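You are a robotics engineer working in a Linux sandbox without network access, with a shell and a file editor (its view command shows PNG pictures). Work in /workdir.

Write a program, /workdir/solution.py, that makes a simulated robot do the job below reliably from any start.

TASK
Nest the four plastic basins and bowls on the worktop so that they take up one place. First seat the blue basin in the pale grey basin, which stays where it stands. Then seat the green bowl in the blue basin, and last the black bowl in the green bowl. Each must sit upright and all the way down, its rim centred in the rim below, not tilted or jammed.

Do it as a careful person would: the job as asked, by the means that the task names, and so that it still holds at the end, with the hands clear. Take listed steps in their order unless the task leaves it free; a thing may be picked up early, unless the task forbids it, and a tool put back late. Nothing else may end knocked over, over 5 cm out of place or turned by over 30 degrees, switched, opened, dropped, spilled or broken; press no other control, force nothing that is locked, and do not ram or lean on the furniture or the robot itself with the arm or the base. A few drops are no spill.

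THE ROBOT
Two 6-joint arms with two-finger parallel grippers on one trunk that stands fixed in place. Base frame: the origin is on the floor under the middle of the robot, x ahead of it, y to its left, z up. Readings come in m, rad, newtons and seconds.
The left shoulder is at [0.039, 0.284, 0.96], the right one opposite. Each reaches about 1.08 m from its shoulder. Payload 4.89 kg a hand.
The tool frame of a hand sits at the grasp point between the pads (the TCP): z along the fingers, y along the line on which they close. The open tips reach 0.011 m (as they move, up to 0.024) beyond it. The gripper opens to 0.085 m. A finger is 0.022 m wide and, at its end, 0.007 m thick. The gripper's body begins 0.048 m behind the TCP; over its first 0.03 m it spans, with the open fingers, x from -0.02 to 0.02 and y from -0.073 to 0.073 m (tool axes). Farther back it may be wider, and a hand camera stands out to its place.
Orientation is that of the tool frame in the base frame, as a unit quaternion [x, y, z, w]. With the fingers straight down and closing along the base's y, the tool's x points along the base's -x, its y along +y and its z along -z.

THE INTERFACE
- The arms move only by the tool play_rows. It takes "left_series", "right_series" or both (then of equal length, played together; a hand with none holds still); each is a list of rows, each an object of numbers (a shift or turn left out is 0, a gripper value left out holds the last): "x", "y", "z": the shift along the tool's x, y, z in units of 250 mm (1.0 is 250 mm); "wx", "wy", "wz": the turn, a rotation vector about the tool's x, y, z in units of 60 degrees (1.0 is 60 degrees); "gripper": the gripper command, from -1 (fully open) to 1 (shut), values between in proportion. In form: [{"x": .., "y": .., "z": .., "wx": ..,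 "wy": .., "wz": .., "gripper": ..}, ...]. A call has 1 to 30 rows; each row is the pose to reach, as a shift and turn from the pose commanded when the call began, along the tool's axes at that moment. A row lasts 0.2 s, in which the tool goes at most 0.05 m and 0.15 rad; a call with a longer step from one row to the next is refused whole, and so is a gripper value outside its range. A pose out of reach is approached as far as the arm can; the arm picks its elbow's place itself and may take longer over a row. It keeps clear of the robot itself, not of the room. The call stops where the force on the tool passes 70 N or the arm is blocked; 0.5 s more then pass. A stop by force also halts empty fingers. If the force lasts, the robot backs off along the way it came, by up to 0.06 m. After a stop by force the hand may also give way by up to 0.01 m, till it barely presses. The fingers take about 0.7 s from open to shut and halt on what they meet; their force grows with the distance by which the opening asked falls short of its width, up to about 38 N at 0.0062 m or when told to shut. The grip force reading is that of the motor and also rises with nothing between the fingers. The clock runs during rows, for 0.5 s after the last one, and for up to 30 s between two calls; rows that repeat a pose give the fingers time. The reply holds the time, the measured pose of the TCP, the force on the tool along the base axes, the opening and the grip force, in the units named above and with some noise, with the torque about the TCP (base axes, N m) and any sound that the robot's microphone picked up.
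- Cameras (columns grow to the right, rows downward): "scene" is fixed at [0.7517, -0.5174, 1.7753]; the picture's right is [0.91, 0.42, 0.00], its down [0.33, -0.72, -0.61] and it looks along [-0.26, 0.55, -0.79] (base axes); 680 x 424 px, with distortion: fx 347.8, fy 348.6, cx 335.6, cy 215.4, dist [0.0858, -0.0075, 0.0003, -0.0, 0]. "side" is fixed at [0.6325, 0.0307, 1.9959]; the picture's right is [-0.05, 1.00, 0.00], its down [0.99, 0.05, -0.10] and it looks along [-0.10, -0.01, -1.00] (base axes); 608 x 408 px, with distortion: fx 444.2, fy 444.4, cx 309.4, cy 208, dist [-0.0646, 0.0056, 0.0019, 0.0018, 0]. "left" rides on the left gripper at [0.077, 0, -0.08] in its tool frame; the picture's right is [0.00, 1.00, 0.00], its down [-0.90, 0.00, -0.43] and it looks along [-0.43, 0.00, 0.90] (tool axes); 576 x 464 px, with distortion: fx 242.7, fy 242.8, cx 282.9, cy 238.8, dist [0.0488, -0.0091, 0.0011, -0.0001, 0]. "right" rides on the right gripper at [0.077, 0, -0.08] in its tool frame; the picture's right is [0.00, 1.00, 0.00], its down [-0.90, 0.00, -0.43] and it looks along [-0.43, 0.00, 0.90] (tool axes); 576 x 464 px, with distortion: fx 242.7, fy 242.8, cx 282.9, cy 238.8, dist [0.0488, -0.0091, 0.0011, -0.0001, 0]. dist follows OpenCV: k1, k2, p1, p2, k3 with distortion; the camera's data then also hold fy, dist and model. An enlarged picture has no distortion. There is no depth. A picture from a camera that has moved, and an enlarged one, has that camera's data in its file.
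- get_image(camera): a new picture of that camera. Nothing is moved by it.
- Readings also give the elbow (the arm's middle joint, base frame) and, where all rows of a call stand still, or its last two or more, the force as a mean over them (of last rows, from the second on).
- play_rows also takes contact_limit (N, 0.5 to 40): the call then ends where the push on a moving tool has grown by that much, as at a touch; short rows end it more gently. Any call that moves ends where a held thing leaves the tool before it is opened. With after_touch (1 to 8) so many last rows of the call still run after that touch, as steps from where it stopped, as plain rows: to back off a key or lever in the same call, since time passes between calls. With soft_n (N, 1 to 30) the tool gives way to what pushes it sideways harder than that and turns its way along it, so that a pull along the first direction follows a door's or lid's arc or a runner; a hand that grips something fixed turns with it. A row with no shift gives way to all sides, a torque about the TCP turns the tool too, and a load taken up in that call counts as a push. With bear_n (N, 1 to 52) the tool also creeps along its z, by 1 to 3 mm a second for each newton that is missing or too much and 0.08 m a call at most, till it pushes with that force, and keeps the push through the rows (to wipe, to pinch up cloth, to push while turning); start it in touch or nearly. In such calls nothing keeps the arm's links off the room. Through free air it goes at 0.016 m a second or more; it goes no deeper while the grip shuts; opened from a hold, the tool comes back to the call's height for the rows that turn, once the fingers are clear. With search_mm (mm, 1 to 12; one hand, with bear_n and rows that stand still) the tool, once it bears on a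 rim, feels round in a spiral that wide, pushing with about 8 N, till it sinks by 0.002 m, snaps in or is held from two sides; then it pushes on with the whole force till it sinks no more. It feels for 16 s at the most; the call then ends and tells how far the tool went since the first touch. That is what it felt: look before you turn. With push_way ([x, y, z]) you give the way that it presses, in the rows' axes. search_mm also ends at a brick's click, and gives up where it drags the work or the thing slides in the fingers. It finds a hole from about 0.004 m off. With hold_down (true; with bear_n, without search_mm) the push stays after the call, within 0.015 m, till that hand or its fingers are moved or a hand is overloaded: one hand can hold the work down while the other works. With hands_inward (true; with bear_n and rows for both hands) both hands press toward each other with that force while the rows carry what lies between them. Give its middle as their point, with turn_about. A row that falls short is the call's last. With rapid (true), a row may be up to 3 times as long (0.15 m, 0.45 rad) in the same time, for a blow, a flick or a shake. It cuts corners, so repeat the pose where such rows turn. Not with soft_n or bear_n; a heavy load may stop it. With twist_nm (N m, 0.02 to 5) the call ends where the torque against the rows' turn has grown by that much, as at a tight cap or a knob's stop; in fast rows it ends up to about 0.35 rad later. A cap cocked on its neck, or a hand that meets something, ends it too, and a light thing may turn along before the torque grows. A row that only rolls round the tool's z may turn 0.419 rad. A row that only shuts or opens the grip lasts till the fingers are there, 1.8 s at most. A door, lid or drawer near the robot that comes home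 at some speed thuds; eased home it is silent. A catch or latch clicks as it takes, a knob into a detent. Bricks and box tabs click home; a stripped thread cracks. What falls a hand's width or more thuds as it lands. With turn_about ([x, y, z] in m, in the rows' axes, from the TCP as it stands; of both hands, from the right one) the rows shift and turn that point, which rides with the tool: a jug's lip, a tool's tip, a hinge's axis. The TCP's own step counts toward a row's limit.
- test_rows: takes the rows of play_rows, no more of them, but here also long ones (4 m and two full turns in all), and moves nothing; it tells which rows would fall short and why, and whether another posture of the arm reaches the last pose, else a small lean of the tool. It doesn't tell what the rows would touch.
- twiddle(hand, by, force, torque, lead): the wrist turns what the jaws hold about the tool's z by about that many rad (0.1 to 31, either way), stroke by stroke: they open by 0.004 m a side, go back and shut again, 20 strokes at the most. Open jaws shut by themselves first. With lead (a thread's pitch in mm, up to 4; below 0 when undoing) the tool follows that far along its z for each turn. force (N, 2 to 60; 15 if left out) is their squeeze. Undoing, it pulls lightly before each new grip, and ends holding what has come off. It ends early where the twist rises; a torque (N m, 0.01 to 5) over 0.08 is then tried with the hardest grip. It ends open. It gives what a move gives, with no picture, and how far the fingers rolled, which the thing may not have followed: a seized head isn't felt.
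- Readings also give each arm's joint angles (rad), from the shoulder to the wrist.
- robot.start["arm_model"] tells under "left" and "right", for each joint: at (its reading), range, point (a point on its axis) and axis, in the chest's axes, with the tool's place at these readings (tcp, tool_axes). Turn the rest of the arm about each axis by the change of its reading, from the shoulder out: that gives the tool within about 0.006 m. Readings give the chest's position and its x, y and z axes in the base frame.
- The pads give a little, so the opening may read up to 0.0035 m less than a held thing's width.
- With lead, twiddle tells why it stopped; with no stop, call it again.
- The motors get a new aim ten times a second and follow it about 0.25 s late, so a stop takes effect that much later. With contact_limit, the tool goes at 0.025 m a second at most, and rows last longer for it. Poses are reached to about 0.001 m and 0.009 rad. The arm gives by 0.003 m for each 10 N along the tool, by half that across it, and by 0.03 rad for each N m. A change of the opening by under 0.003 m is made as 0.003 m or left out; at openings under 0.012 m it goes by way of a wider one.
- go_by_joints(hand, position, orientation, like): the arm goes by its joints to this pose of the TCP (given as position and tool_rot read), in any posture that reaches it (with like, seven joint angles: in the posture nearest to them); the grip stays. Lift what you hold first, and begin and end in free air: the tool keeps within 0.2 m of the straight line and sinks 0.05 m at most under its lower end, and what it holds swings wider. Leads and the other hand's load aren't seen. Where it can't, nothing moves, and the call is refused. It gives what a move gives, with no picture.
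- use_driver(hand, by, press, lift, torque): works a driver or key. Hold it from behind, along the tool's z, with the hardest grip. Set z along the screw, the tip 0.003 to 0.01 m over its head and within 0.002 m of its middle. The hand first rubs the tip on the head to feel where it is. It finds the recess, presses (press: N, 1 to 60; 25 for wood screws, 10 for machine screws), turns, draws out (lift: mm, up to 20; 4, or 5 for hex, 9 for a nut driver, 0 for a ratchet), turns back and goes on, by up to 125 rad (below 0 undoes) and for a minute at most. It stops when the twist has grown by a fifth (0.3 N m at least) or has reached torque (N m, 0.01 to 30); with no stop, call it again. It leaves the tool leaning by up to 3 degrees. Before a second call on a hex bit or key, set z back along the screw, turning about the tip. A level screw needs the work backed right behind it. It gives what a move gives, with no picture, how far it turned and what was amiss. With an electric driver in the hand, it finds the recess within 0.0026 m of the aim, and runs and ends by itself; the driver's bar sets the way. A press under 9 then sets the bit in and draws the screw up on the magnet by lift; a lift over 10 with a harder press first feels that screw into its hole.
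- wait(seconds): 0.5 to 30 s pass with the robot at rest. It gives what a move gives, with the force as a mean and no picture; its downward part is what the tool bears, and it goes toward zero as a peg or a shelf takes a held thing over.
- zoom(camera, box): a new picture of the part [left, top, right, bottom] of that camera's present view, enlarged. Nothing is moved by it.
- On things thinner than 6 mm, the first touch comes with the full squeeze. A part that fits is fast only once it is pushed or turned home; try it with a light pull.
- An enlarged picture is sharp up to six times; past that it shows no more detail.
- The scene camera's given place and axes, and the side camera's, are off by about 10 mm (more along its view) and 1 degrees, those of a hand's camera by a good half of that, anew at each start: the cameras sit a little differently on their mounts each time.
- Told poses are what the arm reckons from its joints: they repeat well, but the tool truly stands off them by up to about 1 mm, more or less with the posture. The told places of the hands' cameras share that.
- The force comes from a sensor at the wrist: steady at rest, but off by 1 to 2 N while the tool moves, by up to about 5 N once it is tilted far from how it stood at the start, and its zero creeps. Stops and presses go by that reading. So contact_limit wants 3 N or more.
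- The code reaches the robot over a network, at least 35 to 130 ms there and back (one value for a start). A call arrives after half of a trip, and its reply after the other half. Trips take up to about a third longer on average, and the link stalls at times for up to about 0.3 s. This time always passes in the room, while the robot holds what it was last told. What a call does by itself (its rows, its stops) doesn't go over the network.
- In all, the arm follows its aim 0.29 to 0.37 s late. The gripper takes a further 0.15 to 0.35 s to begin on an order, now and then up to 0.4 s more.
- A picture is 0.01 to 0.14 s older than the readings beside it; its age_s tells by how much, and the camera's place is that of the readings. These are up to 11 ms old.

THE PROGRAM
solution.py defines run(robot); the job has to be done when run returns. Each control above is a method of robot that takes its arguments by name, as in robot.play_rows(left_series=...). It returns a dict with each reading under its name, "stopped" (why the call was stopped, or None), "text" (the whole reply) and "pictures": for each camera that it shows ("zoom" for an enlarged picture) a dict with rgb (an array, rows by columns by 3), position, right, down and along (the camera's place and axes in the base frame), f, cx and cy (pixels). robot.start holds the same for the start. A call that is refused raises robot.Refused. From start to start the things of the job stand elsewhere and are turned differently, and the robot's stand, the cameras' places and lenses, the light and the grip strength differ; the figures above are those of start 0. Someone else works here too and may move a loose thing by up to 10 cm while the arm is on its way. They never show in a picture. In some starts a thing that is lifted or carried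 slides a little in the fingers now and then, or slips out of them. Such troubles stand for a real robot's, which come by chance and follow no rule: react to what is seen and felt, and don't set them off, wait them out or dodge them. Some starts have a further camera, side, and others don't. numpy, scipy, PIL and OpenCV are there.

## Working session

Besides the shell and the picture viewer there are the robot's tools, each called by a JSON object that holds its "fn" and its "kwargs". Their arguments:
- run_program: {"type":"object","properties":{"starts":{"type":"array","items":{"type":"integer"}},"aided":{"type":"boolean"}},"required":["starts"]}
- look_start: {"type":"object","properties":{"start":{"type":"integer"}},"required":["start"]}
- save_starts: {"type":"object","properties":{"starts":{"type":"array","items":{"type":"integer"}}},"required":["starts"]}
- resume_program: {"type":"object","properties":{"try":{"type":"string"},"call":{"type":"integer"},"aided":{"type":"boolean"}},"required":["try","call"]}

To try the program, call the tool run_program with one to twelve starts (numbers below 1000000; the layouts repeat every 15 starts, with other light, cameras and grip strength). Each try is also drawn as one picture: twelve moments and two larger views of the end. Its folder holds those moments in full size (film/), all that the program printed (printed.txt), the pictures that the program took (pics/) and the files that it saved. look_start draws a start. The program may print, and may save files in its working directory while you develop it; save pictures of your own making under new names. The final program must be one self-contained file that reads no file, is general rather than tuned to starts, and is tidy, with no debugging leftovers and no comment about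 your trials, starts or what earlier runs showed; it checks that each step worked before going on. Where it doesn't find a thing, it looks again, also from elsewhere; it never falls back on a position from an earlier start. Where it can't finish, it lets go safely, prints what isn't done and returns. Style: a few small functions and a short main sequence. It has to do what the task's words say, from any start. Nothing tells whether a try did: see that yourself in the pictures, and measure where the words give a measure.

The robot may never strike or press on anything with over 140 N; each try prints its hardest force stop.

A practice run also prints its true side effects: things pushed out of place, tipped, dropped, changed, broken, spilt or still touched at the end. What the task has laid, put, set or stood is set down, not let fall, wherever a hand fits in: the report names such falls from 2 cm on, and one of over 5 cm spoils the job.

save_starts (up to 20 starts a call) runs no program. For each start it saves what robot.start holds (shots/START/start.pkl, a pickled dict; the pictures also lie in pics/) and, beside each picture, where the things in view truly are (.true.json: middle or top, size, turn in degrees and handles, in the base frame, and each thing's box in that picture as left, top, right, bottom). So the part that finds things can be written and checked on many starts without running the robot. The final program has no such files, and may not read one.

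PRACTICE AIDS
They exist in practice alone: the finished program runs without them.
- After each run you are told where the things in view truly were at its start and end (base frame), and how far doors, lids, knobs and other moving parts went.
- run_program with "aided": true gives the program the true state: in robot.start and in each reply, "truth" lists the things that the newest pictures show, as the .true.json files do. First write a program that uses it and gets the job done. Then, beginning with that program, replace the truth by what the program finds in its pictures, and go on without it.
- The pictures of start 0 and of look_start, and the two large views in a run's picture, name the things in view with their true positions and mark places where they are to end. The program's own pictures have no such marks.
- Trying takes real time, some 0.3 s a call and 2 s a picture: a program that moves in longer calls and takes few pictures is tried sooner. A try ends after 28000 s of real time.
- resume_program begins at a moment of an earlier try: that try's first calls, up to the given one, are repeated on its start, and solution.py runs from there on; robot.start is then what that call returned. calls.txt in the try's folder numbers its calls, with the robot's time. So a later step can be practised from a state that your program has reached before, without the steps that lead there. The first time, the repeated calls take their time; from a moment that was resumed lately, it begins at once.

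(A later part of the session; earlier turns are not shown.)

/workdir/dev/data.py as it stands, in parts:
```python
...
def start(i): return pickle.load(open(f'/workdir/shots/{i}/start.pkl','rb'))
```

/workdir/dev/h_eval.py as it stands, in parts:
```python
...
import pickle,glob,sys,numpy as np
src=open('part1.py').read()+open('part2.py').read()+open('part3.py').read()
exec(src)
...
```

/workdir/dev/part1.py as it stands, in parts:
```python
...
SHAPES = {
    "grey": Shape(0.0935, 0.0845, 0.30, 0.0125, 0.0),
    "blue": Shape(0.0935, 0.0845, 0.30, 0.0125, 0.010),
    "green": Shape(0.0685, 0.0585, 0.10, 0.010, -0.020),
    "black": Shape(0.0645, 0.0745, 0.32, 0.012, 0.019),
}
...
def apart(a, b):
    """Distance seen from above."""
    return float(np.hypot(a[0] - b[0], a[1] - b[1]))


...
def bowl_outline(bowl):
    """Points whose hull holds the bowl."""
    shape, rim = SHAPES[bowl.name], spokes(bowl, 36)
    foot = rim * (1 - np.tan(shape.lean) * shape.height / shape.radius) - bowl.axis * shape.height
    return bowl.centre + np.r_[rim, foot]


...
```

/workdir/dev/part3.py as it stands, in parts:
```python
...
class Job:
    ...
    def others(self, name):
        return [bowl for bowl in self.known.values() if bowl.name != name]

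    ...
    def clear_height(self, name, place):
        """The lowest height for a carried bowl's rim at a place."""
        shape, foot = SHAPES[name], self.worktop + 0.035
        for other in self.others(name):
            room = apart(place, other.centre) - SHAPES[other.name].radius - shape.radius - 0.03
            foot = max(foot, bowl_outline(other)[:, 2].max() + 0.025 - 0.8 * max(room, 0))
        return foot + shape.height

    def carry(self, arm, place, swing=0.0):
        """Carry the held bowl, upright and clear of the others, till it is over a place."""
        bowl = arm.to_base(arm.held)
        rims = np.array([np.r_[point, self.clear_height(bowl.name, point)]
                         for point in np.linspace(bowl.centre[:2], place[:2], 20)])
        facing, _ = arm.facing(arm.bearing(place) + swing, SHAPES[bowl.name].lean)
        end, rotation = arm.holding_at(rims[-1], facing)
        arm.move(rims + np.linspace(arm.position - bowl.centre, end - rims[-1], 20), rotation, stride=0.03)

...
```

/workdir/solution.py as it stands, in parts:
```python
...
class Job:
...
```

View /workdir/runs/013_start129/pics/027_left.png

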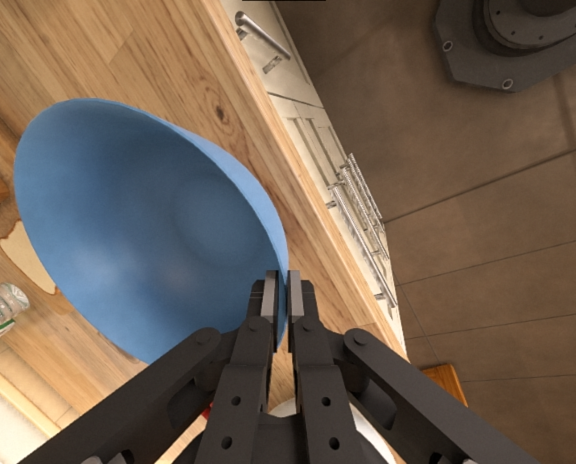

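```bash
cd /workdir; python3 dev/prof.py 2>&1 | head -90
```

```text
blue 329.3 628.1
96 253 324 r 0.0148 z -0.0106
108 212 363 r 0.0310 z -0.0047
120 184 386 r 0.0411 z 0.0011
132 160 408 r 0.0501 z 0.0069
144 139 430 r 0.0584 z 0.0126
156 120 448 r 0.0653 z 0.0182
168 106 461 r 0.0703 z 0.0235
180 95 472 r 0.0743 z 0.0286
192 85 481 r 0.0777 z 0.0336
204 78 489 r 0.0803 z 0.0384
216 72 496 r 0.0826 z 0.0431
228 68 500 r 0.0840 z 0.0476
240 64 504 r 0.0854 z 0.0522
252 59 508 r 0.0869 z 0.0567
264 55 511 r 0.0881 z 0.0611
276 51 515 r 0.0895 z 0.0656
288 47 520 r 0.0910 z 0.0700
300 43 523 r 0.0922 z 0.0743
312 39 527 r 0.0935 z 0.0786
324 34 531 r 0.0950 z 0.0829
green 326.6 777.9
96 269 294 r 0.0040 z -0.0131
108 242 434 r 0.0298 z -0.0083
120 205 469 r 0.0407 z -0.0038
132 186 485 r 0.0459 z 0.0003
144 179 492 r 0.0479 z 0.0041
156 177 496 r 0.0488 z 0.0077
168 175 499 r 0.0495 z 0.0114
180 170 502 r 0.0507 z 0.0151
192 168 507 r 0.0517 z 0.0187
204 164 510 r 0.0527 z 0.0223
216 165 512 r 0.0529 z 0.0259
228 162 516 r 0.0539 z 0.0295
240 155 522 r 0.0558 z 0.0332
252 150 538 r 0.0587 z 0.0368
264 102 555 r 0.0678 z 0.0407
276 98 556 r 0.0685 z 0.0442
288 97 558 r 0.0689 z 0.0477
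300 96 559 r 0.0692 z 0.0511
312 96 560 r 0.0694 z 0.0545
324 95 562 r 0.0698 z 0.0580
336 95 530 r 0.0654 z 0.0614
black 346.5 734.1
72 276 380 r 0.0163 z -0.0101
84 207 426 r 0.0338 z -0.0050
96 189 445 r 0.0393 z -0.0008
108 190 453 r 0.0404 z 0.0030
120 185 458 r 0.0419 z 0.0068
132 180 461 r 0.0430 z 0.0105
144 177 465 r 0.0441 z 0.0142
156 173 469 r 0.0452 z 0.0179
168 169 475 r 0.0467 z 0.0216
180 164 478 r 0.0479 z 0.0253
192 161 484 r 0.0492 z 0.0290
204 158 486 r 0.0499 z 0.0326
216 154 551 r 0.0597 z 0.0370
228 150 493 r 0.0521 z 0.0399
240 147 497 r 0.0531 z 0.0435
252 143 500 r 0.0541 z 0.0471
264 140 504 r 0.0551 z 0.0506
276 121 509 r 0.0584 z 0.0543
288 112 511 r 0.0600 z 0.0579
300 103 515 r 0.0618 z 0.0614
312 125 519 r 0.0593 z 0.0648
324 122 522 r 0.0601 z 0.0683
336 118 526 r 0.0612 z 0.0718
348 114 529 r 0.0622 z 0.0752
360 144 367 r 0.0344 z 0.0789
```

```bash
cd /workdir/dev; cp ../solution.py final_v10.py; python3 - <<'E'
def sub(f,a,b):
    s=open(f).read(); assert s.count(a)==1,(f,a,s.count(a)); open(f,'w').write(s.replace(a,b))
sub('part3.py','''        """The lowest height for a carried bowl's rim at a place."""
        shape, foot = SHAPES[name], self.worktop + 0.035
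        for other in self.others(name):
            room = apart(place, other.centre) - SHAPES[other.name].radius - shape.radius - 0.03
            foot = max(foot, bowl_outline(other)[:, 2].max() + 0.025 - 0.8 * max(room, 0))
''','''        """The lowest height for a carried bowl's rim at a place. Its foot is narrower than its rim."""
        shape, foot = SHAPES[name], self.worktop + 0.03
        for other in self.others(name):
            room = apart(place, other.centre) - SHAPES[other.name].radius - shape.radius + 0.015
            foot = max(foot, bowl_outline(other)[:, 2].max() + 0.02 - 1.5 * max(room, 0))
''')
sub('part3.py','''"""Carry the held bowl, upright and clear of the others, till it is over a place."""''','''"""Carry the held bowl, upright, low and clear of the others, till it is over a place."""''')
sub('part3.py','place[:2], 20)])','place[:2], 50)])')
sub('part3.py','end - rims[-1], 20), rotation','end - rims[-1], 50), rotation')
E
cat part1.py part2.py part3.py debug.py > ../solution.py; cd ../runs; sed -n 20,75p 013_start120/calls.txt | tr '\n' ';'; ls 013_start120/film
```

```text
20 36.5 s play_rows;21 38.2 s play_rows;22 38.3 s get_image;23 40.1 s play_rows;24 41.4 s play_rows;25 43.7 s play_rows;26 45.2 s play_rows;27 46.5 s play_rows;28 46.5 s get_image;29 49.6 s play_rows;30 49.6 s get_image;31 52.4 s play_rows;32 52.5 s get_image;33 54.1 s play_rows;34 54.1 s get_image;35 57.5 s play_rows;36 59.0 s play_rows;37 60.7 s play_rows;38 60.7 s get_image;39 64.7 s play_rows;40 64.7 s get_image;41 65.9 s play_rows;42 69.8 s play_rows;43 69.8 s get_image;44 71.4 s play_rows;45 73.5 s play_rows;46 74.6 s play_rows;47 75.9 s play_rows;48 77.7 s play_rows;49 78.8 s play_rows;50 80.1 s play_rows;51 81.8 s play_rows;52 82.9 s play_rows;53 84.2 s play_rows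;54 85.8 s play_rows;55 87.0 s play_rows;56 88.3 s play_rows;57 90.1 s play_rows;58 91.2 s play_rows;59 92.3 s play_rows;60 94.3 s play_rows;61 95.5 s play_rows;62 97.5 s play_rows;63 98.9 s play_rows;64 103.4 s play_rows;65 103.5 s get_image;66 109.1 s play_rows;67 110.4 s play_rows;68 112.7 s play_rows;69 114.2 s play_rows;70 115.5 s play_rows;71 115.5 s get_image;72 118.3 s play_rows;73 118.4 s get_image;74 121.2 s play_rows;75 121.2 s get_image;00_0s.png
01_22s.png
02_45s.png
03_65s.png
04_87s.png
05_103s.png
06_129s.png
07_155s.png
08_197s.png
09_237s.png
10_298s.png
11_351s.png
```

{"fn": "run_program", "kwargs": {"starts": [120,129,124,125]}}

```text
start 120: the program ran to its end; ended at 251 s after 147 calls; force stops 0; side effects: none; picture: runs/014_start120/film.png
truly, at the start (base frame, m): mixing basin middle [0.623, 0.122, 0.943], turned 104.0 degrees; mixing basin top [0.602, 0.39, 0.904], turned 145.0 degrees; plastic bowl middle [0.608, -0.12, 0.93], turned -77.0 degrees; mixing basin top [0.623, 0.122, 0.904], turned 104.0 degrees; plastic bowl middle [0.594, -0.3, 0.938], turned 88.0 degrees; mint bowl top [0.608, -0.12, 0.904], turned -77.0 degrees
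truly, at the end (base frame, m): mixing basin middle [0.602, 0.39, 0.953], turned 144.0 degrees; mixing basin top [0.602, 0.39, 0.904], turned 144.0 degrees; plastic bowl middle [0.602, 0.39, 0.946], turned -49.0 degrees; mixing basin top [0.602, 0.39, 0.914], turned 144.0 degrees; plastic bowl middle [0.601, 0.389, 0.957], turned 151.0 degrees; mint bowl top [0.603, 0.39, 0.92], turned -49.0 degrees; mixing basin middle [0.602, 0.39, 0.943], turned 144.0 degrees
truly, parts that move: top left kitchen bench drawer slides from 0 (shut) to 635 (open) mm: 0 at the start, 0 to 0 on the way, 0 at the end
The blue bowl is seated.
Trying again: the left arm did not arrive: stopped in row 8 (left hand): the held thing left the tool; the com
The blue bowl is seated.
Trying again: the left arm did not arrive: stopped in row 5 (left hand): the held thing left the tool; the com
The green bowl is seated.
The black bowl is seated.

start 129: the program ran to its end; ended at 278 s after 154 calls; force stops 0; side effects: none; picture: runs/014_start129/film.png
truly, at the start (base frame, m): mixing basin middle [0.637, 0.068, 0.943], turned 91.0 degrees; mixing basin top [0.682, 0.372, 0.904], turned 154.0 degrees; plastic bowl middle [0.639, -0.236, 0.93], turned -120.0 degrees; mixing basin top [0.637, 0.068, 0.904], turned 91.0 degrees; plastic bowl middle [0.678, -0.472, 0.938], turned -27.0 degrees; mint bowl top [0.639, -0.236, 0.904], turned -120.0 degrees
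truly, at the end (base frame, m): mixing basin middle [0.682, 0.369, 0.953], turned 122.0 degrees; mixing basin top [0.682, 0.369, 0.904], turned 152.0 degrees; plastic bowl middle [0.682, 0.369, 0.946], turned -79.0 degrees; mixing basin top [0.682, 0.369, 0.914], turned 122.0 degrees; plastic bowl middle [0.683, 0.369, 0.958], turned 48.0 degrees; mint bowl top [0.682, 0.37, 0.92], turned -79.0 degrees
truly, parts that move: top left kitchen bench drawer slides from 0 (shut) to 635 (open) mm: 0 at the start, 0 to 0 on the way, 0 at the end; kettle switch turns from 0 (shut) to 14 (open) degrees: 0 at the start, 0 to 0 on the way, 0 at the end; left hot plate heat dial turns from 210 (shut) to 0 (open) degrees: 210 at the start, 210 to 210 on the way, 210 at the end
The blue bowl is seated.
Trying again: the right arm did not arrive: stopped in row 5 (right hand): the held thing left the tool; the c
Trying again: the green bowl is no longer where it was
The green bowl is seated.
The black bowl is seated.

start 124: the program ran to its end; ended at 306 s after 161 calls; force stops 0; side effects: none; picture: runs/014_start124/film.png
truly, at the start (base frame, m): mixing basin middle [0.743, 0.132, 0.943], turned -176.0 degrees; mixing basin top [0.709, 0.381, 0.904], turned 51.0 degrees; plastic bowl middle [0.718, -0.129, 0.93], turned -169.0 degrees; mixing basin top [0.743, 0.132, 0.904], turned -176.0 degrees; plastic bowl middle [0.737, -0.444, 0.938], turned 100.0 degrees; mint bowl top [0.718, -0.129, 0.904], turned -169.0 degrees
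truly, at the end (base frame, m): mixing basin middle [0.711, 0.381, 0.953], turned -158.0 degrees; mixing basin top [0.711, 0.381, 0.904], turned 52.0 degrees; plastic bowl middle [0.712, 0.381, 0.946], turned -138.0 degrees; mixing basin top [0.711, 0.381, 0.914], turned -158.0 degrees; plastic bowl middle [0.711, 0.381, 0.957], turned 162.0 degrees; mint bowl top [0.712, 0.381, 0.92], turned -138.0 degrees
truly, parts that move: top left kitchen bench drawer slides from 0 (shut) to 635 (open) mm: 0 at the start, 0 to 0 on the way, 0 at the end; kitchen scale tare button slides from 0 (shut) to 2 (open) mm: -0 at the start, -0 to -0 on the way, -0 at the end; kettle switch turns from 0 (shut) to 14 (open) degrees: 0 at the start, 0 to 0 on the way, 0 at the end; left hot plate heat dial turns from 210 (shut) to 0 (open) degrees: 210 at the start, 210 to 210 on the way, 210 at the end
The blue bowl is seated.
Trying again: the green bowl is not in the left hand
The green bowl is seated.
The black bowl is seated.

start 125: the program ran to its end; ended at 260 s after 146 calls; force stops 0; side effects: none; picture: runs/014_start125/film.png
truly, at the start (base frame, m): mixing basin middle [0.718, 0.041, 0.943], turned 110.0 degrees; mixing basin top [0.748, 0.334, 0.904], turned 22.0 degrees; plastic bowl middle [0.709, -0.371, 0.93], turned -42.0 degrees; mixing basin top [0.718, 0.041, 0.904], turned 110.0 degrees; plastic bowl middle [0.768, -0.575, 0.938], turned 89.0 degrees; mint bowl top [0.709, -0.371, 0.904], turned -42.0 degrees
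truly, at the end (base frame, m): mixing basin middle [0.748, 0.335, 0.953], turned 144.0 degrees; mixing basin top [0.748, 0.335, 0.904], turned 24.0 degrees; plastic bowl middle [0.748, 0.335, 0.946], turned 7.0 degrees; mixing basin top [0.748, 0.335, 0.914], turned 144.0 degrees; plastic bowl middle [0.749, 0.335, 0.958], turned 159.0 degrees; mint bowl top [0.748, 0.335, 0.92], turned 7.0 degrees
truly, parts that move: top left kitchen bench drawer slides from 0 (shut) to 635 (open) mm: 0 at the start, 0 to 0 on the way, 0 at the end; left hot plate heat dial turns from 210 (shut) to 0 (open) degrees: 210 at the start, 210 to 210 on the way, 210 at the end; kettle switch turns from 0 (shut) to 14 (open) degrees: 0 at the start, 0 to 0 on the way, 0 at the end
The blue bowl is seated.
The green bowl is seated.
Trying again: the left arm did not arrive: stopped in row 5 (left hand): the held thing left the tool; the com
The black bowl is seated.
```

```bash
cd /workdir/dev; cat part1.py part2.py part3.py > ../solution.py; cp ../solution.py final_v11.py; python3 -m py_compile ../solution.py; md5sum ../solution.py
```

```text
f949b9b069a3d95753a849a4fe3b8a6d  ../solution.py
```

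{"fn": "run_program", "kwargs": {"starts": [132,133,134,135,136,137,138,139,140,141,142,143]}}

```text
start 132: the program ran to its end; ended at 200 s after 118 calls; force stops 0; side effects: none; picture: runs/015_start132/film.png
truly, at the start (base frame, m): mixing basin middle [0.65, 0.1, 0.943], turned -90.0 degrees; mixing basin top [0.623, 0.315, 0.904], turned -177.0 degrees; plastic bowl middle [0.615, -0.108, 0.93], turned 25.0 degrees; mixing basin top [0.65, 0.1, 0.904], turned -90.0 degrees; plastic bowl middle [0.644, -0.576, 0.938], turned -83.0 degrees; mint bowl top [0.615, -0.108, 0.904], turned 25.0 degrees; mixing basin middle [0.623, 0.315, 0.943], turned -177.0 degrees
truly, at the end (base frame, m): mixing basin middle [0.624, 0.315, 0.953], turned -88.0 degrees; mixing basin top [0.624, 0.315, 0.904], turned -178.0 degrees; plastic bowl middle [0.624, 0.315, 0.946], turned 64.0 degrees; mixing basin top [0.624, 0.315, 0.914], turned -88.0 degrees; plastic bowl middle [0.626, 0.315, 0.958], turned -9.0 degrees; mint bowl top [0.625, 0.315, 0.92], turned 64.0 degrees; mixing basin middle [0.624, 0.315, 0.943], turned -178.0 degrees
truly, parts that move: top left kitchen bench drawer slides from 0 (shut) to 635 (open) mm: 0 at the start, 0 to 0 on the way, 0 at the end; left hot plate heat dial turns from 210 (shut) to 0 (open) degrees: 210 at the start, 210 to 210 on the way, 210 at the end; kettle switch turns from 0 (shut) to 14 (open) degrees: 0 at the start, 0 to 0 on the way, 0 at the end; top right kitchen bench drawer slides from 0 (shut) to 635 (open) mm: 0 at the start, 0 to 0 on the way, 0 at the end
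The blue bowl is seated.
The green bowl is seated.
The black bowl is seated.

start 133: the program ran to its end; ended at 250 s after 145 calls; force stops 0; side effects: none; picture: runs/015_start133/film.png
truly, at the start (base frame, m): mixing basin middle [0.644, 0.071, 0.943], turned 172.0 degrees; mixing basin top [0.593, 0.339, 0.904], turned 5.0 degrees; plastic bowl middle [0.574, -0.138, 0.93], turned -90.0 degrees; mixing basin top [0.644, 0.071, 0.904], turned 172.0 degrees; plastic bowl middle [0.664, -0.485, 0.938], turned 141.0 degrees; mint bowl top [0.574, -0.138, 0.904], turned -90.0 degrees; teaspoon middle [0.785, -0.31, 0.907], turned -88.0 degrees
truly, at the end (base frame, m): mixing basin middle [0.593, 0.339, 0.953], turned -176.0 degrees; mixing basin top [0.593, 0.339, 0.904], turned 4.0 degrees; plastic bowl middle [0.593, 0.339, 0.946], turned -54.0 degrees; mixing basin top [0.593, 0.339, 0.914], turned -176.0 degrees; plastic bowl middle [0.594, 0.339, 0.957], turned -145.0 degrees; mint bowl top [0.594, 0.339, 0.92], turned -54.0 degrees; mixing basin middle [0.593, 0.339, 0.943], turned 4.0 degrees
truly, parts that move: top left kitchen bench drawer slides from 0 (shut) to 635 (open) mm: 0 at the start, 0 to 0 on the way, 0 at the end; kettle switch turns from 0 (shut) to 14 (open) degrees: 0 at the start, 0 to 0 on the way, 0 at the end; left hot plate heat dial turns from 210 (shut) to 0 (open) degrees: 210 at the start, 210 to 210 on the way, 210 at the end; kettle lid turns from 0 (shut) to 82 (open) degrees: -0 at the start, -0 to -0 on the way, -0 at the end
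Trying again: the left arm did not arrive: stopped in row 7 (left hand): the held thing left the tool; the commanded pose is now the measured one
Trying again: the left arm did not arrive: stopped in row 5 (left hand): the held thing left the tool; the commanded pose is now the measured one
The blue bowl is seated.
The green bowl is seated.
The black bowl is seated.

start 134: the program ran to its end; ended at 247 s after 136 calls; force stops 0; side effects: none; picture: runs/015_start134/film.png
truly, at the start (base frame, m): mixing basin middle [0.723, 0.123, 0.943], turned -36.0 degrees; mixing basin top [0.729, 0.415, 0.904], turned -95.0 degrees; plastic bowl middle [0.748, -0.171, 0.93], turned 58.0 degrees; mixing basin top [0.723, 0.123, 0.904], turned -36.0 degrees; plastic bowl middle [0.683, -0.486, 0.938], turned 157.0 degrees; mint bowl top [0.748, -0.171, 0.904], turned 58.0 degrees
truly, at the end (base frame, m): mixing basin middle [0.729, 0.415, 0.953], turned -4.0 degrees; mixing basin top [0.729, 0.415, 0.904], turned -94.0 degrees; plastic bowl middle [0.729, 0.415, 0.946], turned 105.0 degrees; mixing basin top [0.729, 0.415, 0.914], turned -4.0 degrees; plastic bowl middle [0.728, 0.415, 0.957], turned -134.0 degrees; mint bowl top [0.729, 0.415, 0.919], turned 105.0 degrees
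truly, parts that move: top left kitchen bench drawer slides from 0 (shut) to 635 (open) mm: 0 at the start, 0 to 0 on the way, 0 at the end; kitchen scale tare button slides from 0 (shut) to 2 (open) mm: -0 at the start, -0 to -0 on the way, -0 at the end
The blue bowl is seated.
The green bowl is seated.
The black bowl is seated.

start 135: the program ran to its end; ended at 242 s after 139 calls; force stops 0; side effects: none; picture: runs/015_start135/film.png
truly, at the start (base frame, m): mixing basin middle [0.623, 0.122, 0.943], turned 104.0 degrees; mixing basin top [0.602, 0.39, 0.904], turned 145.0 degrees; plastic bowl middle [0.608, -0.12, 0.93], turned -77.0 degrees; mixing basin top [0.623, 0.122, 0.904], turned 104.0 degrees; plastic bowl middle [0.594, -0.3, 0.938], turned 88.0 degrees; mint bowl top [0.608, -0.12, 0.904], turned -77.0 degrees; mixing basin middle [0.602, 0.39, 0.943], turned 145.0 degrees
truly, at the end (base frame, m): mixing basin middle [0.602, 0.39, 0.953], turned 146.0 degrees; mixing basin top [0.602, 0.39, 0.904], turned 146.0 degrees; plastic bowl middle [0.603, 0.39, 0.946], turned -24.0 degrees; mixing basin top [0.602, 0.39, 0.914], turned 146.0 degrees; plastic bowl middle [0.604, 0.39, 0.957], turned 143.0 degrees; mint bowl top [0.603, 0.39, 0.92], turned -24.0 degrees; mixing basin middle [0.602, 0.39, 0.943], turned 146.0 degrees
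truly, parts that move: top left kitchen bench drawer slides from 0 (shut) to 635 (open) mm: 0 at the start, 0 to 0 on the way, 0 at the end
The blue bowl is seated.
Trying again: the left arm did not arrive: stopped in row 5 (left hand): the held thing left the tool; the commanded pose is now the measured one
Trying again: the left arm did not arrive: stopped in row 5 (left hand): the held thing left the tool; the commanded pose is now the measured one
The green bowl is seated.
The black bowl is seated.

start 136: the program ran to its end; ended at 217 s after 119 calls; force stops 0; side effects: none; picture: runs/015_start136/film.png
truly, at the start (base frame, m): mixing basin middle [0.7, 0.1, 0.943], turned -90.0 degrees; mixing basin top [0.654, 0.393, 0.904], turned -118.0 degrees; plastic bowl middle [0.67, -0.114, 0.93], turned 52.0 degrees; mixing basin top [0.7, 0.1, 0.904], turned -90.0 degrees; plastic bowl middle [0.648, -0.298, 0.938], turned 179.0 degrees; mint bowl top [0.67, -0.114, 0.904], turned 52.0 degrees; mixing basin middle [0.654, 0.393, 0.943], turned -118.0 degrees
truly, at the end (base frame, m): mixing basin middle [0.656, 0.394, 0.953], turned -57.0 degrees; mixing basin top [0.656, 0.394, 0.904], turned -117.0 degrees; plastic bowl middle [0.656, 0.394, 0.946], turned 96.0 degrees; mixing basin top [0.656, 0.394, 0.914], turned -57.0 degrees; plastic bowl middle [0.657, 0.393, 0.957], turned -132.0 degrees; mint bowl top [0.656, 0.394, 0.919], turned 96.0 degrees; mixing basin middle [0.656, 0.394, 0.943], turned -117.0 degrees
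truly, parts that move: top left kitchen bench drawer slides from 0 (shut) to 635 (open) mm: 0 at the start, 0 to 0 on the way, 0 at the end
The blue bowl is seated.
The green bowl is seated.
The black bowl is seated.

start 137: the program ran to its end; ended at 259 s after 148 calls; force stops 0; side effects: none; picture: runs/015_start137/film.png
truly, at the start (base frame, m): mixing basin middle [0.61, 0.142, 0.943], turned 101.0 degrees; mixing basin top [0.638, 0.434, 0.904], turned 72.0 degrees; plastic bowl middle [0.664, -0.068, 0.93], turned -5.0 degrees; mixing basin top [0.61, 0.142, 0.904], turned 101.0 degrees; plastic bowl middle [0.629, -0.383, 0.938], turned 118.0 degrees; mint bowl top [0.664, -0.068, 0.904], turned -5.0 degrees; mixing basin middle [0.638, 0.434, 0.943], turned 72.0 degrees
truly, at the end (base frame, m): mixing basin middle [0.634, 0.431, 0.953], turned 130.0 degrees; mixing basin top [0.634, 0.431, 0.904], turned 70.0 degrees; plastic bowl middle [0.635, 0.431, 0.946], turned 45.0 degrees; mixing basin top [0.634, 0.431, 0.914], turned 130.0 degrees; plastic bowl middle [0.633, 0.431, 0.957], turned -165.0 degrees; mint bowl top [0.636, 0.432, 0.92], turned 45.0 degrees; mixing basin middle [0.634, 0.431, 0.943], turned 70.0 degrees
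truly, parts that move: top left kitchen bench drawer slides from 0 (shut) to 635 (open) mm: 0 at the start, 0 to 0 on the way, 0 at the end; kettle switch turns from 0 (shut) to 14 (open) degrees: 0 at the start, 0 to 0 on the way, 0 at the end; left hot plate heat dial turns from 210 (shut) to 0 (open) degrees: 210 at the start, 210 to 210 on the way, 210 at the end
The blue bowl is seated.
Trying again: the green bowl is not in the left hand
Trying again: the left arm did not arrive: stopped in row 15 (left hand): the held thing left the tool; the commanded pose is now the measured one
The blue bowl is seated.
The green bowl is seated.
The black bowl is seated.

start 138: the program ran to its end; ended at 234 s after 120 calls; force stops 0; side effects: none; picture: runs/015_start138/film.png
truly, at the start (base frame, m): mixing basin middle [0.706, 0.019, 0.943], turned 180.0 degrees; mixing basin top [0.692, 0.314, 0.904], turned 162.0 degrees; plastic bowl middle [0.679, -0.17, 0.93], turned -175.0 degrees; mixing basin top [0.706, 0.019, 0.904], turned 180.0 degrees; plastic bowl middle [0.677, -0.552, 0.938], turned 1.0 degrees; mint bowl top [0.679, -0.17, 0.904], turned -175.0 degrees
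truly, at the end (base frame, m): mixing basin middle [0.692, 0.313, 0.953], turned -167.0 degrees; mixing basin top [0.692, 0.313, 0.904], turned 163.0 degrees; plastic bowl middle [0.692, 0.313, 0.946], turned -145.0 degrees; mixing basin top [0.692, 0.313, 0.914], turned -167.0 degrees; plastic bowl middle [0.693, 0.314, 0.958], turned 67.0 degrees; mint bowl top [0.693, 0.313, 0.92], turned -145.0 degrees
truly, parts that move: top left kitchen bench drawer slides from 0 (shut) to 635 (open) mm: 0 at the start, 0 to 0 on the way, 0 at the end; left hot plate heat dial turns from 210 (shut) to 0 (open) degrees: 210 at the start, 210 to 210 on the way, 210 at the end; kettle switch turns from 0 (shut) to 14 (open) degrees: 0 at the start, 0 to 0 on the way, 0 at the end
The blue bowl is seated.
The green bowl is seated.
The black bowl is seated.

start 139: the program ran to its end; ended at 254 s after 144 calls; force stops 0; side effects: none; picture: runs/015_start139/film.png
truly, at the start (base frame, m): mixing basin middle [0.743, 0.132, 0.943], turned -176.0 degrees; mixing basin top [0.709, 0.381, 0.904], turned 51.0 degrees; plastic bowl middle [0.718, -0.129, 0.93], turned -169.0 degrees; mixing basin top [0.743, 0.132, 0.904], turned -176.0 degrees; plastic bowl middle [0.737, -0.444, 0.938], turned 100.0 degrees; mint bowl top [0.718, -0.129, 0.904], turned -169.0 degrees
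truly, at the end (base frame, m): mixing basin middle [0.712, 0.38, 0.953], turned -158.0 degrees; mixing basin top [0.712, 0.38, 0.904], turned 52.0 degrees; plastic bowl middle [0.713, 0.38, 0.946], turned -139.0 degrees; mixing basin top [0.712, 0.38, 0.914], turned -158.0 degrees; plastic bowl middle [0.712, 0.38, 0.957], turned 162.0 degrees; mint bowl top [0.713, 0.38, 0.92], turned -139.0 degrees
truly, parts that move: top left kitchen bench drawer slides from 0 (shut) to 635 (open) mm: 0 at the start, 0 to 0 on the way, 0 at the end; kitchen scale tare button slides from 0 (shut) to 2 (open) mm: -0 at the start, -0 to -0 on the way, -0 at the end; kettle switch turns from 0 (shut) to 14 (open) degrees: 0 at the start, 0 to 0 on the way, 0 at the end; left hot plate heat dial turns from 210 (shut) to 0 (open) degrees: 210 at the start, 210 to 210 on the way, 210 at the end
The blue bowl is seated.
Trying again: the green bowl is no longer where it was
The green bowl is seated.
The black bowl is seated.

start 140: the program ran to its end; ended at 266 s after 152 calls; force stops 0; side effects: none; picture: runs/015_start140/film.png
truly, at the start (base frame, m): mixing basin middle [0.718, 0.041, 0.943], turned 110.0 degrees; mixing basin top [0.748, 0.334, 0.904], turned 22.0 degrees; plastic bowl middle [0.709, -0.371, 0.93], turned -42.0 degrees; mixing basin top [0.718, 0.041, 0.904], turned 110.0 degrees; plastic bowl middle [0.768, -0.575, 0.938], turned 89.0 degrees; mint bowl top [0.709, -0.371, 0.904], turned -42.0 degrees
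truly, at the end (base frame, m): mixing basin middle [0.75, 0.335, 0.953], turned 142.0 degrees; mixing basin top [0.75, 0.335, 0.904], turned 22.0 degrees; plastic bowl middle [0.75, 0.335, 0.946], turned 8.0 degrees; mixing basin top [0.75, 0.335, 0.914], turned 142.0 degrees; plastic bowl middle [0.751, 0.335, 0.958], turned 159.0 degrees; mint bowl top [0.751, 0.335, 0.92], turned 8.0 degrees
truly, parts that move: top left kitchen bench drawer slides from 0 (shut) to 635 (open) mm: 0 at the start, 0 to 0 on the way, 0 at the end; second left kitchen bench drawer slides from 0 (shut) to 635 (open) mm: 0 at the start, 0 to 0 on the way, 0 at the end; kettle switch turns from 0 (shut) to 14 (open) degrees: 0 at the start, 0 to 0 on the way, 0 at the end; left hot plate heat dial turns from 210 (shut) to 0 (open) degrees: 210 at the start, 210 to 210 on the way, 210 at the end
Trying again: the left arm did not arrive: stopped in row 5 (left hand): the held thing left the tool; the commanded pose is now the measured one
The blue bowl is seated.
The green bowl is seated.
Trying again: the black bowl is no longer where it was
The black bowl is seated.

start 141: the program ran to its end; ended at 230 s after 130 calls; force stops 0; side effects: none; picture: runs/015_start141/film.png
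truly, at the start (base frame, m): mixing basin middle [0.748, 0.122, 0.943], turned 107.0 degrees; mixing basin top [0.746, 0.387, 0.904], turned -59.0 degrees; plastic bowl middle [0.667, -0.079, 0.93], turned -90.0 degrees; mixing basin top [0.748, 0.122, 0.904], turned 107.0 degrees; plastic bowl middle [0.723, -0.267, 0.938], turned -86.0 degrees; mint bowl top [0.667, -0.079, 0.904], turned -90.0 degrees
truly, at the end (base frame, m): mixing basin middle [0.743, 0.386, 0.953], turned 121.0 degrees; mixing basin top [0.743, 0.386, 0.904], turned -59.0 degrees; plastic bowl middle [0.743, 0.386, 0.946], turned -48.0 degrees; mixing basin top [0.743, 0.386, 0.914], turned 121.0 degrees; plastic bowl middle [0.743, 0.386, 0.957], turned -42.0 degrees; mint bowl top [0.743, 0.386, 0.919], turned -48.0 degrees
truly, parts that move: top left kitchen bench drawer slides from 0 (shut) to 635 (open) mm: 0 at the start, 0 to 0 on the way, 0 at the end
The blue bowl is seated.
The green bowl is seated.
Trying again: the black bowl is not in the right hand
The black bowl is seated.

start 142: the program ran to its end; ended at 263 s after 145 calls; force stops 0; side effects: none; picture: runs/015_start142/film.png
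truly, at the start (base frame, m): mixing basin middle [0.604, 0.044, 0.943], turned -167.0 degrees; mixing basin top [0.635, 0.309, 0.904], turned 178.0 degrees; plastic bowl middle [0.62, -0.308, 0.93], turned 161.0 degrees; mixing basin top [0.604, 0.044, 0.904], turned -167.0 degrees; plastic bowl middle [0.571, -0.523, 0.938], turned 102.0 degrees; mint bowl top [0.62, -0.308, 0.904], turned 161.0 degrees; mixing basin middle [0.635, 0.309, 0.943], turned 178.0 degrees
truly, at the end (base frame, m): mixing basin middle [0.633, 0.31, 0.953], turned -152.0 degrees; mixing basin top [0.633, 0.31, 0.904], turned 178.0 degrees; plastic bowl middle [0.634, 0.31, 0.946], turned -146.0 degrees; mixing basin top [0.633, 0.31, 0.914], turned -152.0 degrees; plastic bowl middle [0.634, 0.309, 0.957], turned 176.0 degrees; mint bowl top [0.634, 0.31, 0.919], turned -146.0 degrees; mixing basin middle [0.633, 0.31, 0.943], turned 178.0 degrees
truly, parts that move: top left kitchen bench drawer slides from 0 (shut) to 635 (open) mm: 0 at the start, 0 to 0 on the way, 0 at the end
The blue bowl is seated.
Trying again: the green bowl is not in the left hand
The green bowl is seated.
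The black bowl is seated.

start 143: the program ran to its end; ended at 243 s after 140 calls; force stops 0; side effects: none; picture: runs/015_start143/film.png
truly, at the start (base frame, m): mixing basin middle [0.659, 0.061, 0.943], turned 174.0 degrees; mixing basin top [0.666, 0.306, 0.904], turned -177.0 degrees; plastic bowl middle [0.646, -0.194, 0.93], turned -18.0 degrees; mixing basin top [0.659, 0.061, 0.904], turned 174.0 degrees; plastic bowl middle [0.703, -0.391, 0.938], turned -161.0 degrees; mint bowl top [0.646, -0.194, 0.904], turned -18.0 degrees; mixing basin middle [0.666, 0.306, 0.943], turned -177.0 degrees
truly, at the end (base frame, m): mixing basin middle [0.669, 0.308, 0.953], turned -176.0 degrees; mixing basin top [0.669, 0.308, 0.904], turned -176.0 degrees; plastic bowl middle [0.669, 0.308, 0.946], turned -25.0 degrees; mixing basin top [0.669, 0.308, 0.914], turned -176.0 degrees; plastic bowl middle [0.669, 0.308, 0.958], turned -108.0 degrees; mint bowl top [0.669, 0.308, 0.92], turned -25.0 degrees
truly, parts that move: top left kitchen bench drawer slides from 0 (shut) to 635 (open) mm: 0 at the start, 0 to 0 on the way, 0 at the end; kettle switch turns from 0 (shut) to 14 (open) degrees: 0 at the start, 0 to 0 on the way, 0 at the end
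The blue bowl is seated.
Trying again: the green bowl is not in the left hand
Trying again: the left arm did not arrive: stopped in row 5 (left hand): the held thing left the tool; the commanded pose is now the measured one
The green bowl is seated.
The black bowl is seated.
```

```bash
cd /workdir/runs; python3 - <<'E'
import glob
from PIL import Image
ims=[Image.open(sorted(glob.glob(d+'/pics/*_left.png'))[-1]).resize((432,348)) for d in sorted(glob.glob('015_*'))]
M=Image.new('RGB',(432*4,348*3))
for i,im in enumerate(ims): M.paste(im,(432*(i%4),348*(i//4)))
M.save('../dev/m.png')
E
```

```text
(no output)
```

View /workdir/dev/m.png

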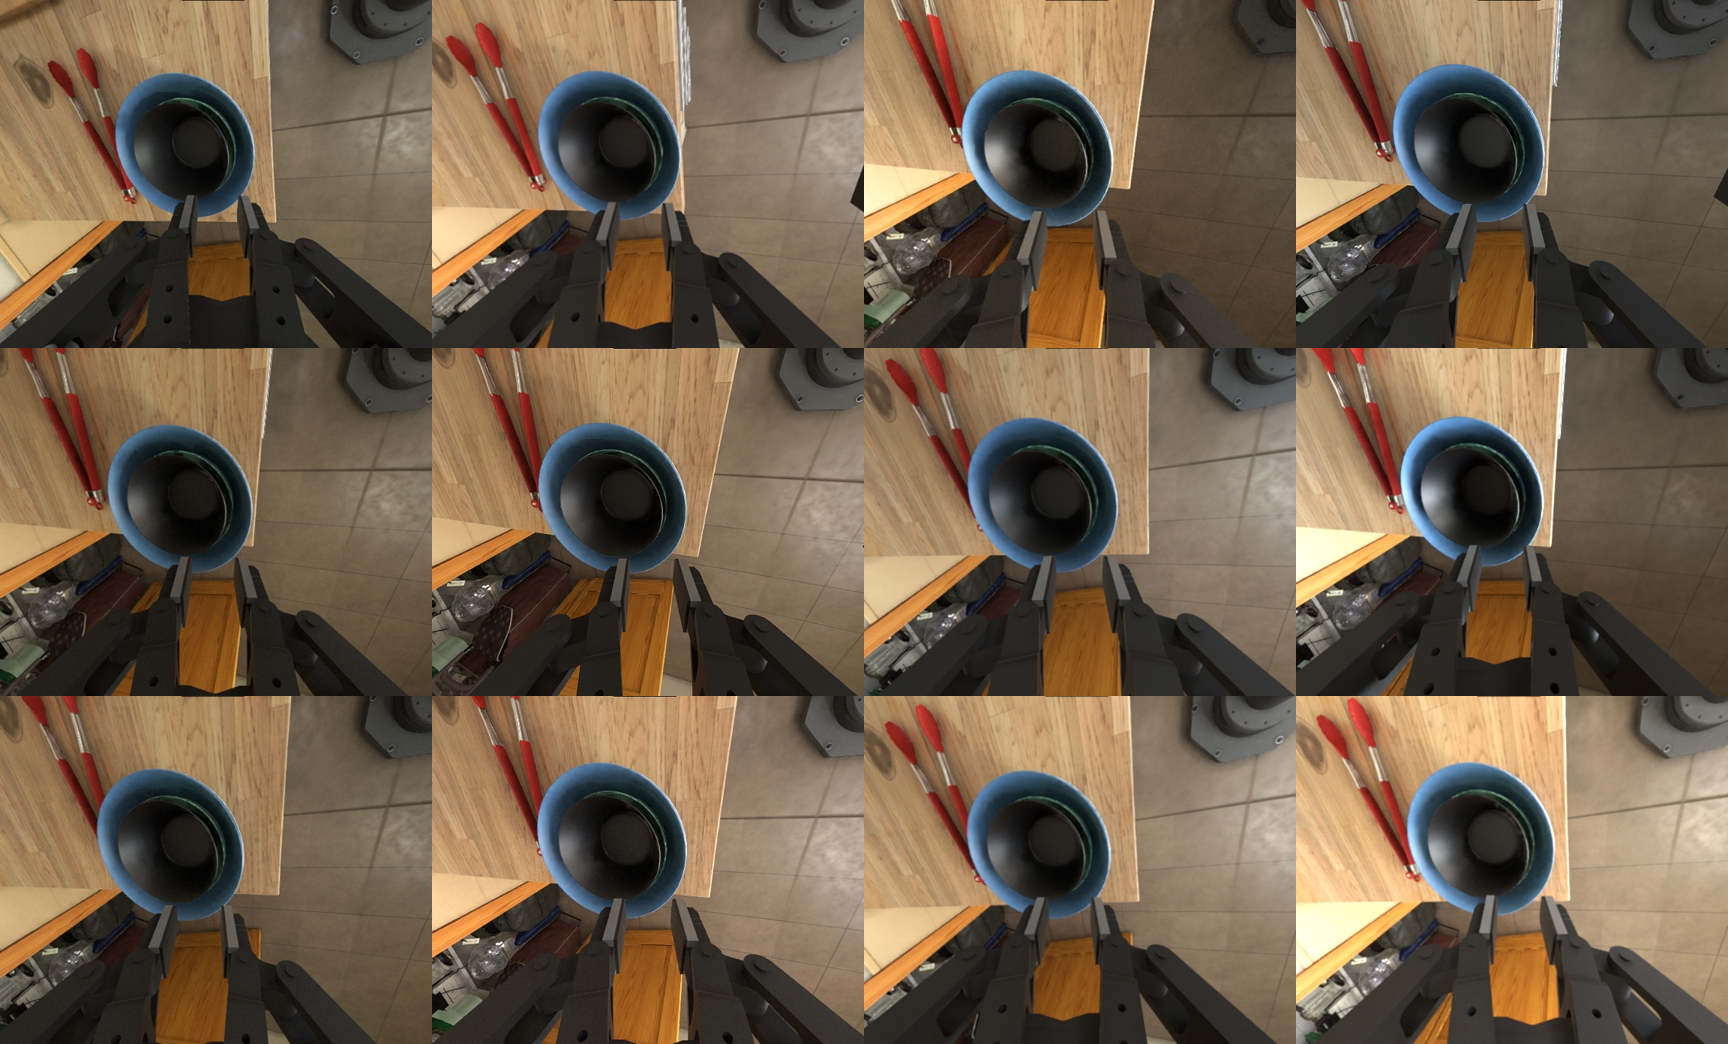

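```bash
cd /workdir; n=0; for d in runs/* shots/*; do [ -d $d/pics ] && [ ! -f $d/pics/000_side.png ] && echo "no side: $d"; done | head; python3 - <<'E'
import pickle,json,glob,numpy as np,importlib.util
sp=importlib.util.spec_from_file_location('s','solution.py'); S=importlib.util.module_from_spec(sp); sp.loader.exec_module(S)
class R: pass
bad=0;errs=[]
for k in range(60):
    st=pickle.load(open(f'shots/{k}/start.pkl','rb'))
    T=[]
    for f in glob.glob(f'shots/{k}/pics/*.true.json'): T+=json.load(open(f))['things']
    bas=sorted({tuple(t['centre']) for t in T if t['name']=='mixing basin' and 'centre' in t},key=lambda c:c[1])
    tr={'blue':bas[0],'grey':bas[-1]}
    for t in T:
        if t['name']=='plastic bowl' and 'centre' in t: tr['green' if t['size'][2]<.07 else 'black']=t['centre']
    r=R(); r.start=dict(st); r.start['pictures']={c:p for c,p in st['pictures'].items() if c!='side'}
    j=S.Job(r)
    for n in S.ORDER:
        e=S.apart(j.known[n].centre,tr[n]) if n in j.known and n in tr else 9
        errs.append(e)
        if e>0.06: print(k,n,round(e,3), len(bas))
errs=np.array(errs); print(np.percentile(errs,[50,90,97]))
E
```

```text
1 grey 0.292 1
3 grey 0.313 1
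4 grey 0.261 1
5 grey 0.291 1
6 grey 0.25 1
9 grey 0.299 1
10 grey 0.226 1
14 grey 0.293 1
16 grey 0.323 1
17 grey 0.31 1
20 grey 0.297 1
23 grey 0.243 1
24 grey 0.279 1
25 grey 0.24 1
28 grey 0.268 1
29 grey 0.281 1
30 grey 0.254 1
32 grey 0.299 1
33 grey 0.285 1
34 grey 0.235 1
35 grey 0.292 1
36 grey 0.242 1
37 grey 0.274 1
44 grey 0.295 1
46 grey 0.287 1
48 grey 0.313 1
49 grey 0.23 1
50 grey 0.328 1
51 grey 0.254 1
52 grey 0.273 1
54 grey 0.31 1
[0.01140175 0.2503959  0.29821196]
```

```bash
cd /workdir; python3 - <<'E'
import pickle,json,glob,numpy as np,importlib.util
sp=importlib.util.spec_from_file_location('s','solution.py'); S=importlib.util.module_from_spec(sp); sp.loader.exec_module(S)
class R: pass
errs=[]
for k in range(60):
    st=pickle.load(open(f'shots/{k}/start.pkl','rb'))
    T=[]
    for f in glob.glob(f'shots/{k}/pics/*.true.json'): T+=json.load(open(f))['things']
    bas=sorted({tuple(t['top']) for t in T if t['name']=='mixing basin' and 'top' in t},key=lambda c:c[1])
    tr={'blue':bas[0],'grey':bas[-1]}
    for t in T:
        if t['name']=='plastic bowl' and 'centre' in t: tr['green' if t['size'][2]<.07 else 'black']=t['centre']
    r=R(); r.start=dict(st); r.start['pictures']={c:p for c,p in st['pictures'].items() if c!='side'}
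    j=S.Job(r)
    for n in S.ORDER:
        e=S.apart(j.known[n].centre,tr[n]) if n in j.known and n in tr else 9
        errs.append(e)
        if e>0.05: print(k,n,round(e,3), len(bas))
errs=np.array(errs); print(np.percentile(errs,[50,90,97,100]))
E
```

```text
17 black 0.053 2
29 black 0.051 2
48 black 0.059 2
[0.01077033 0.02354357 0.03647643 0.05913544]
```

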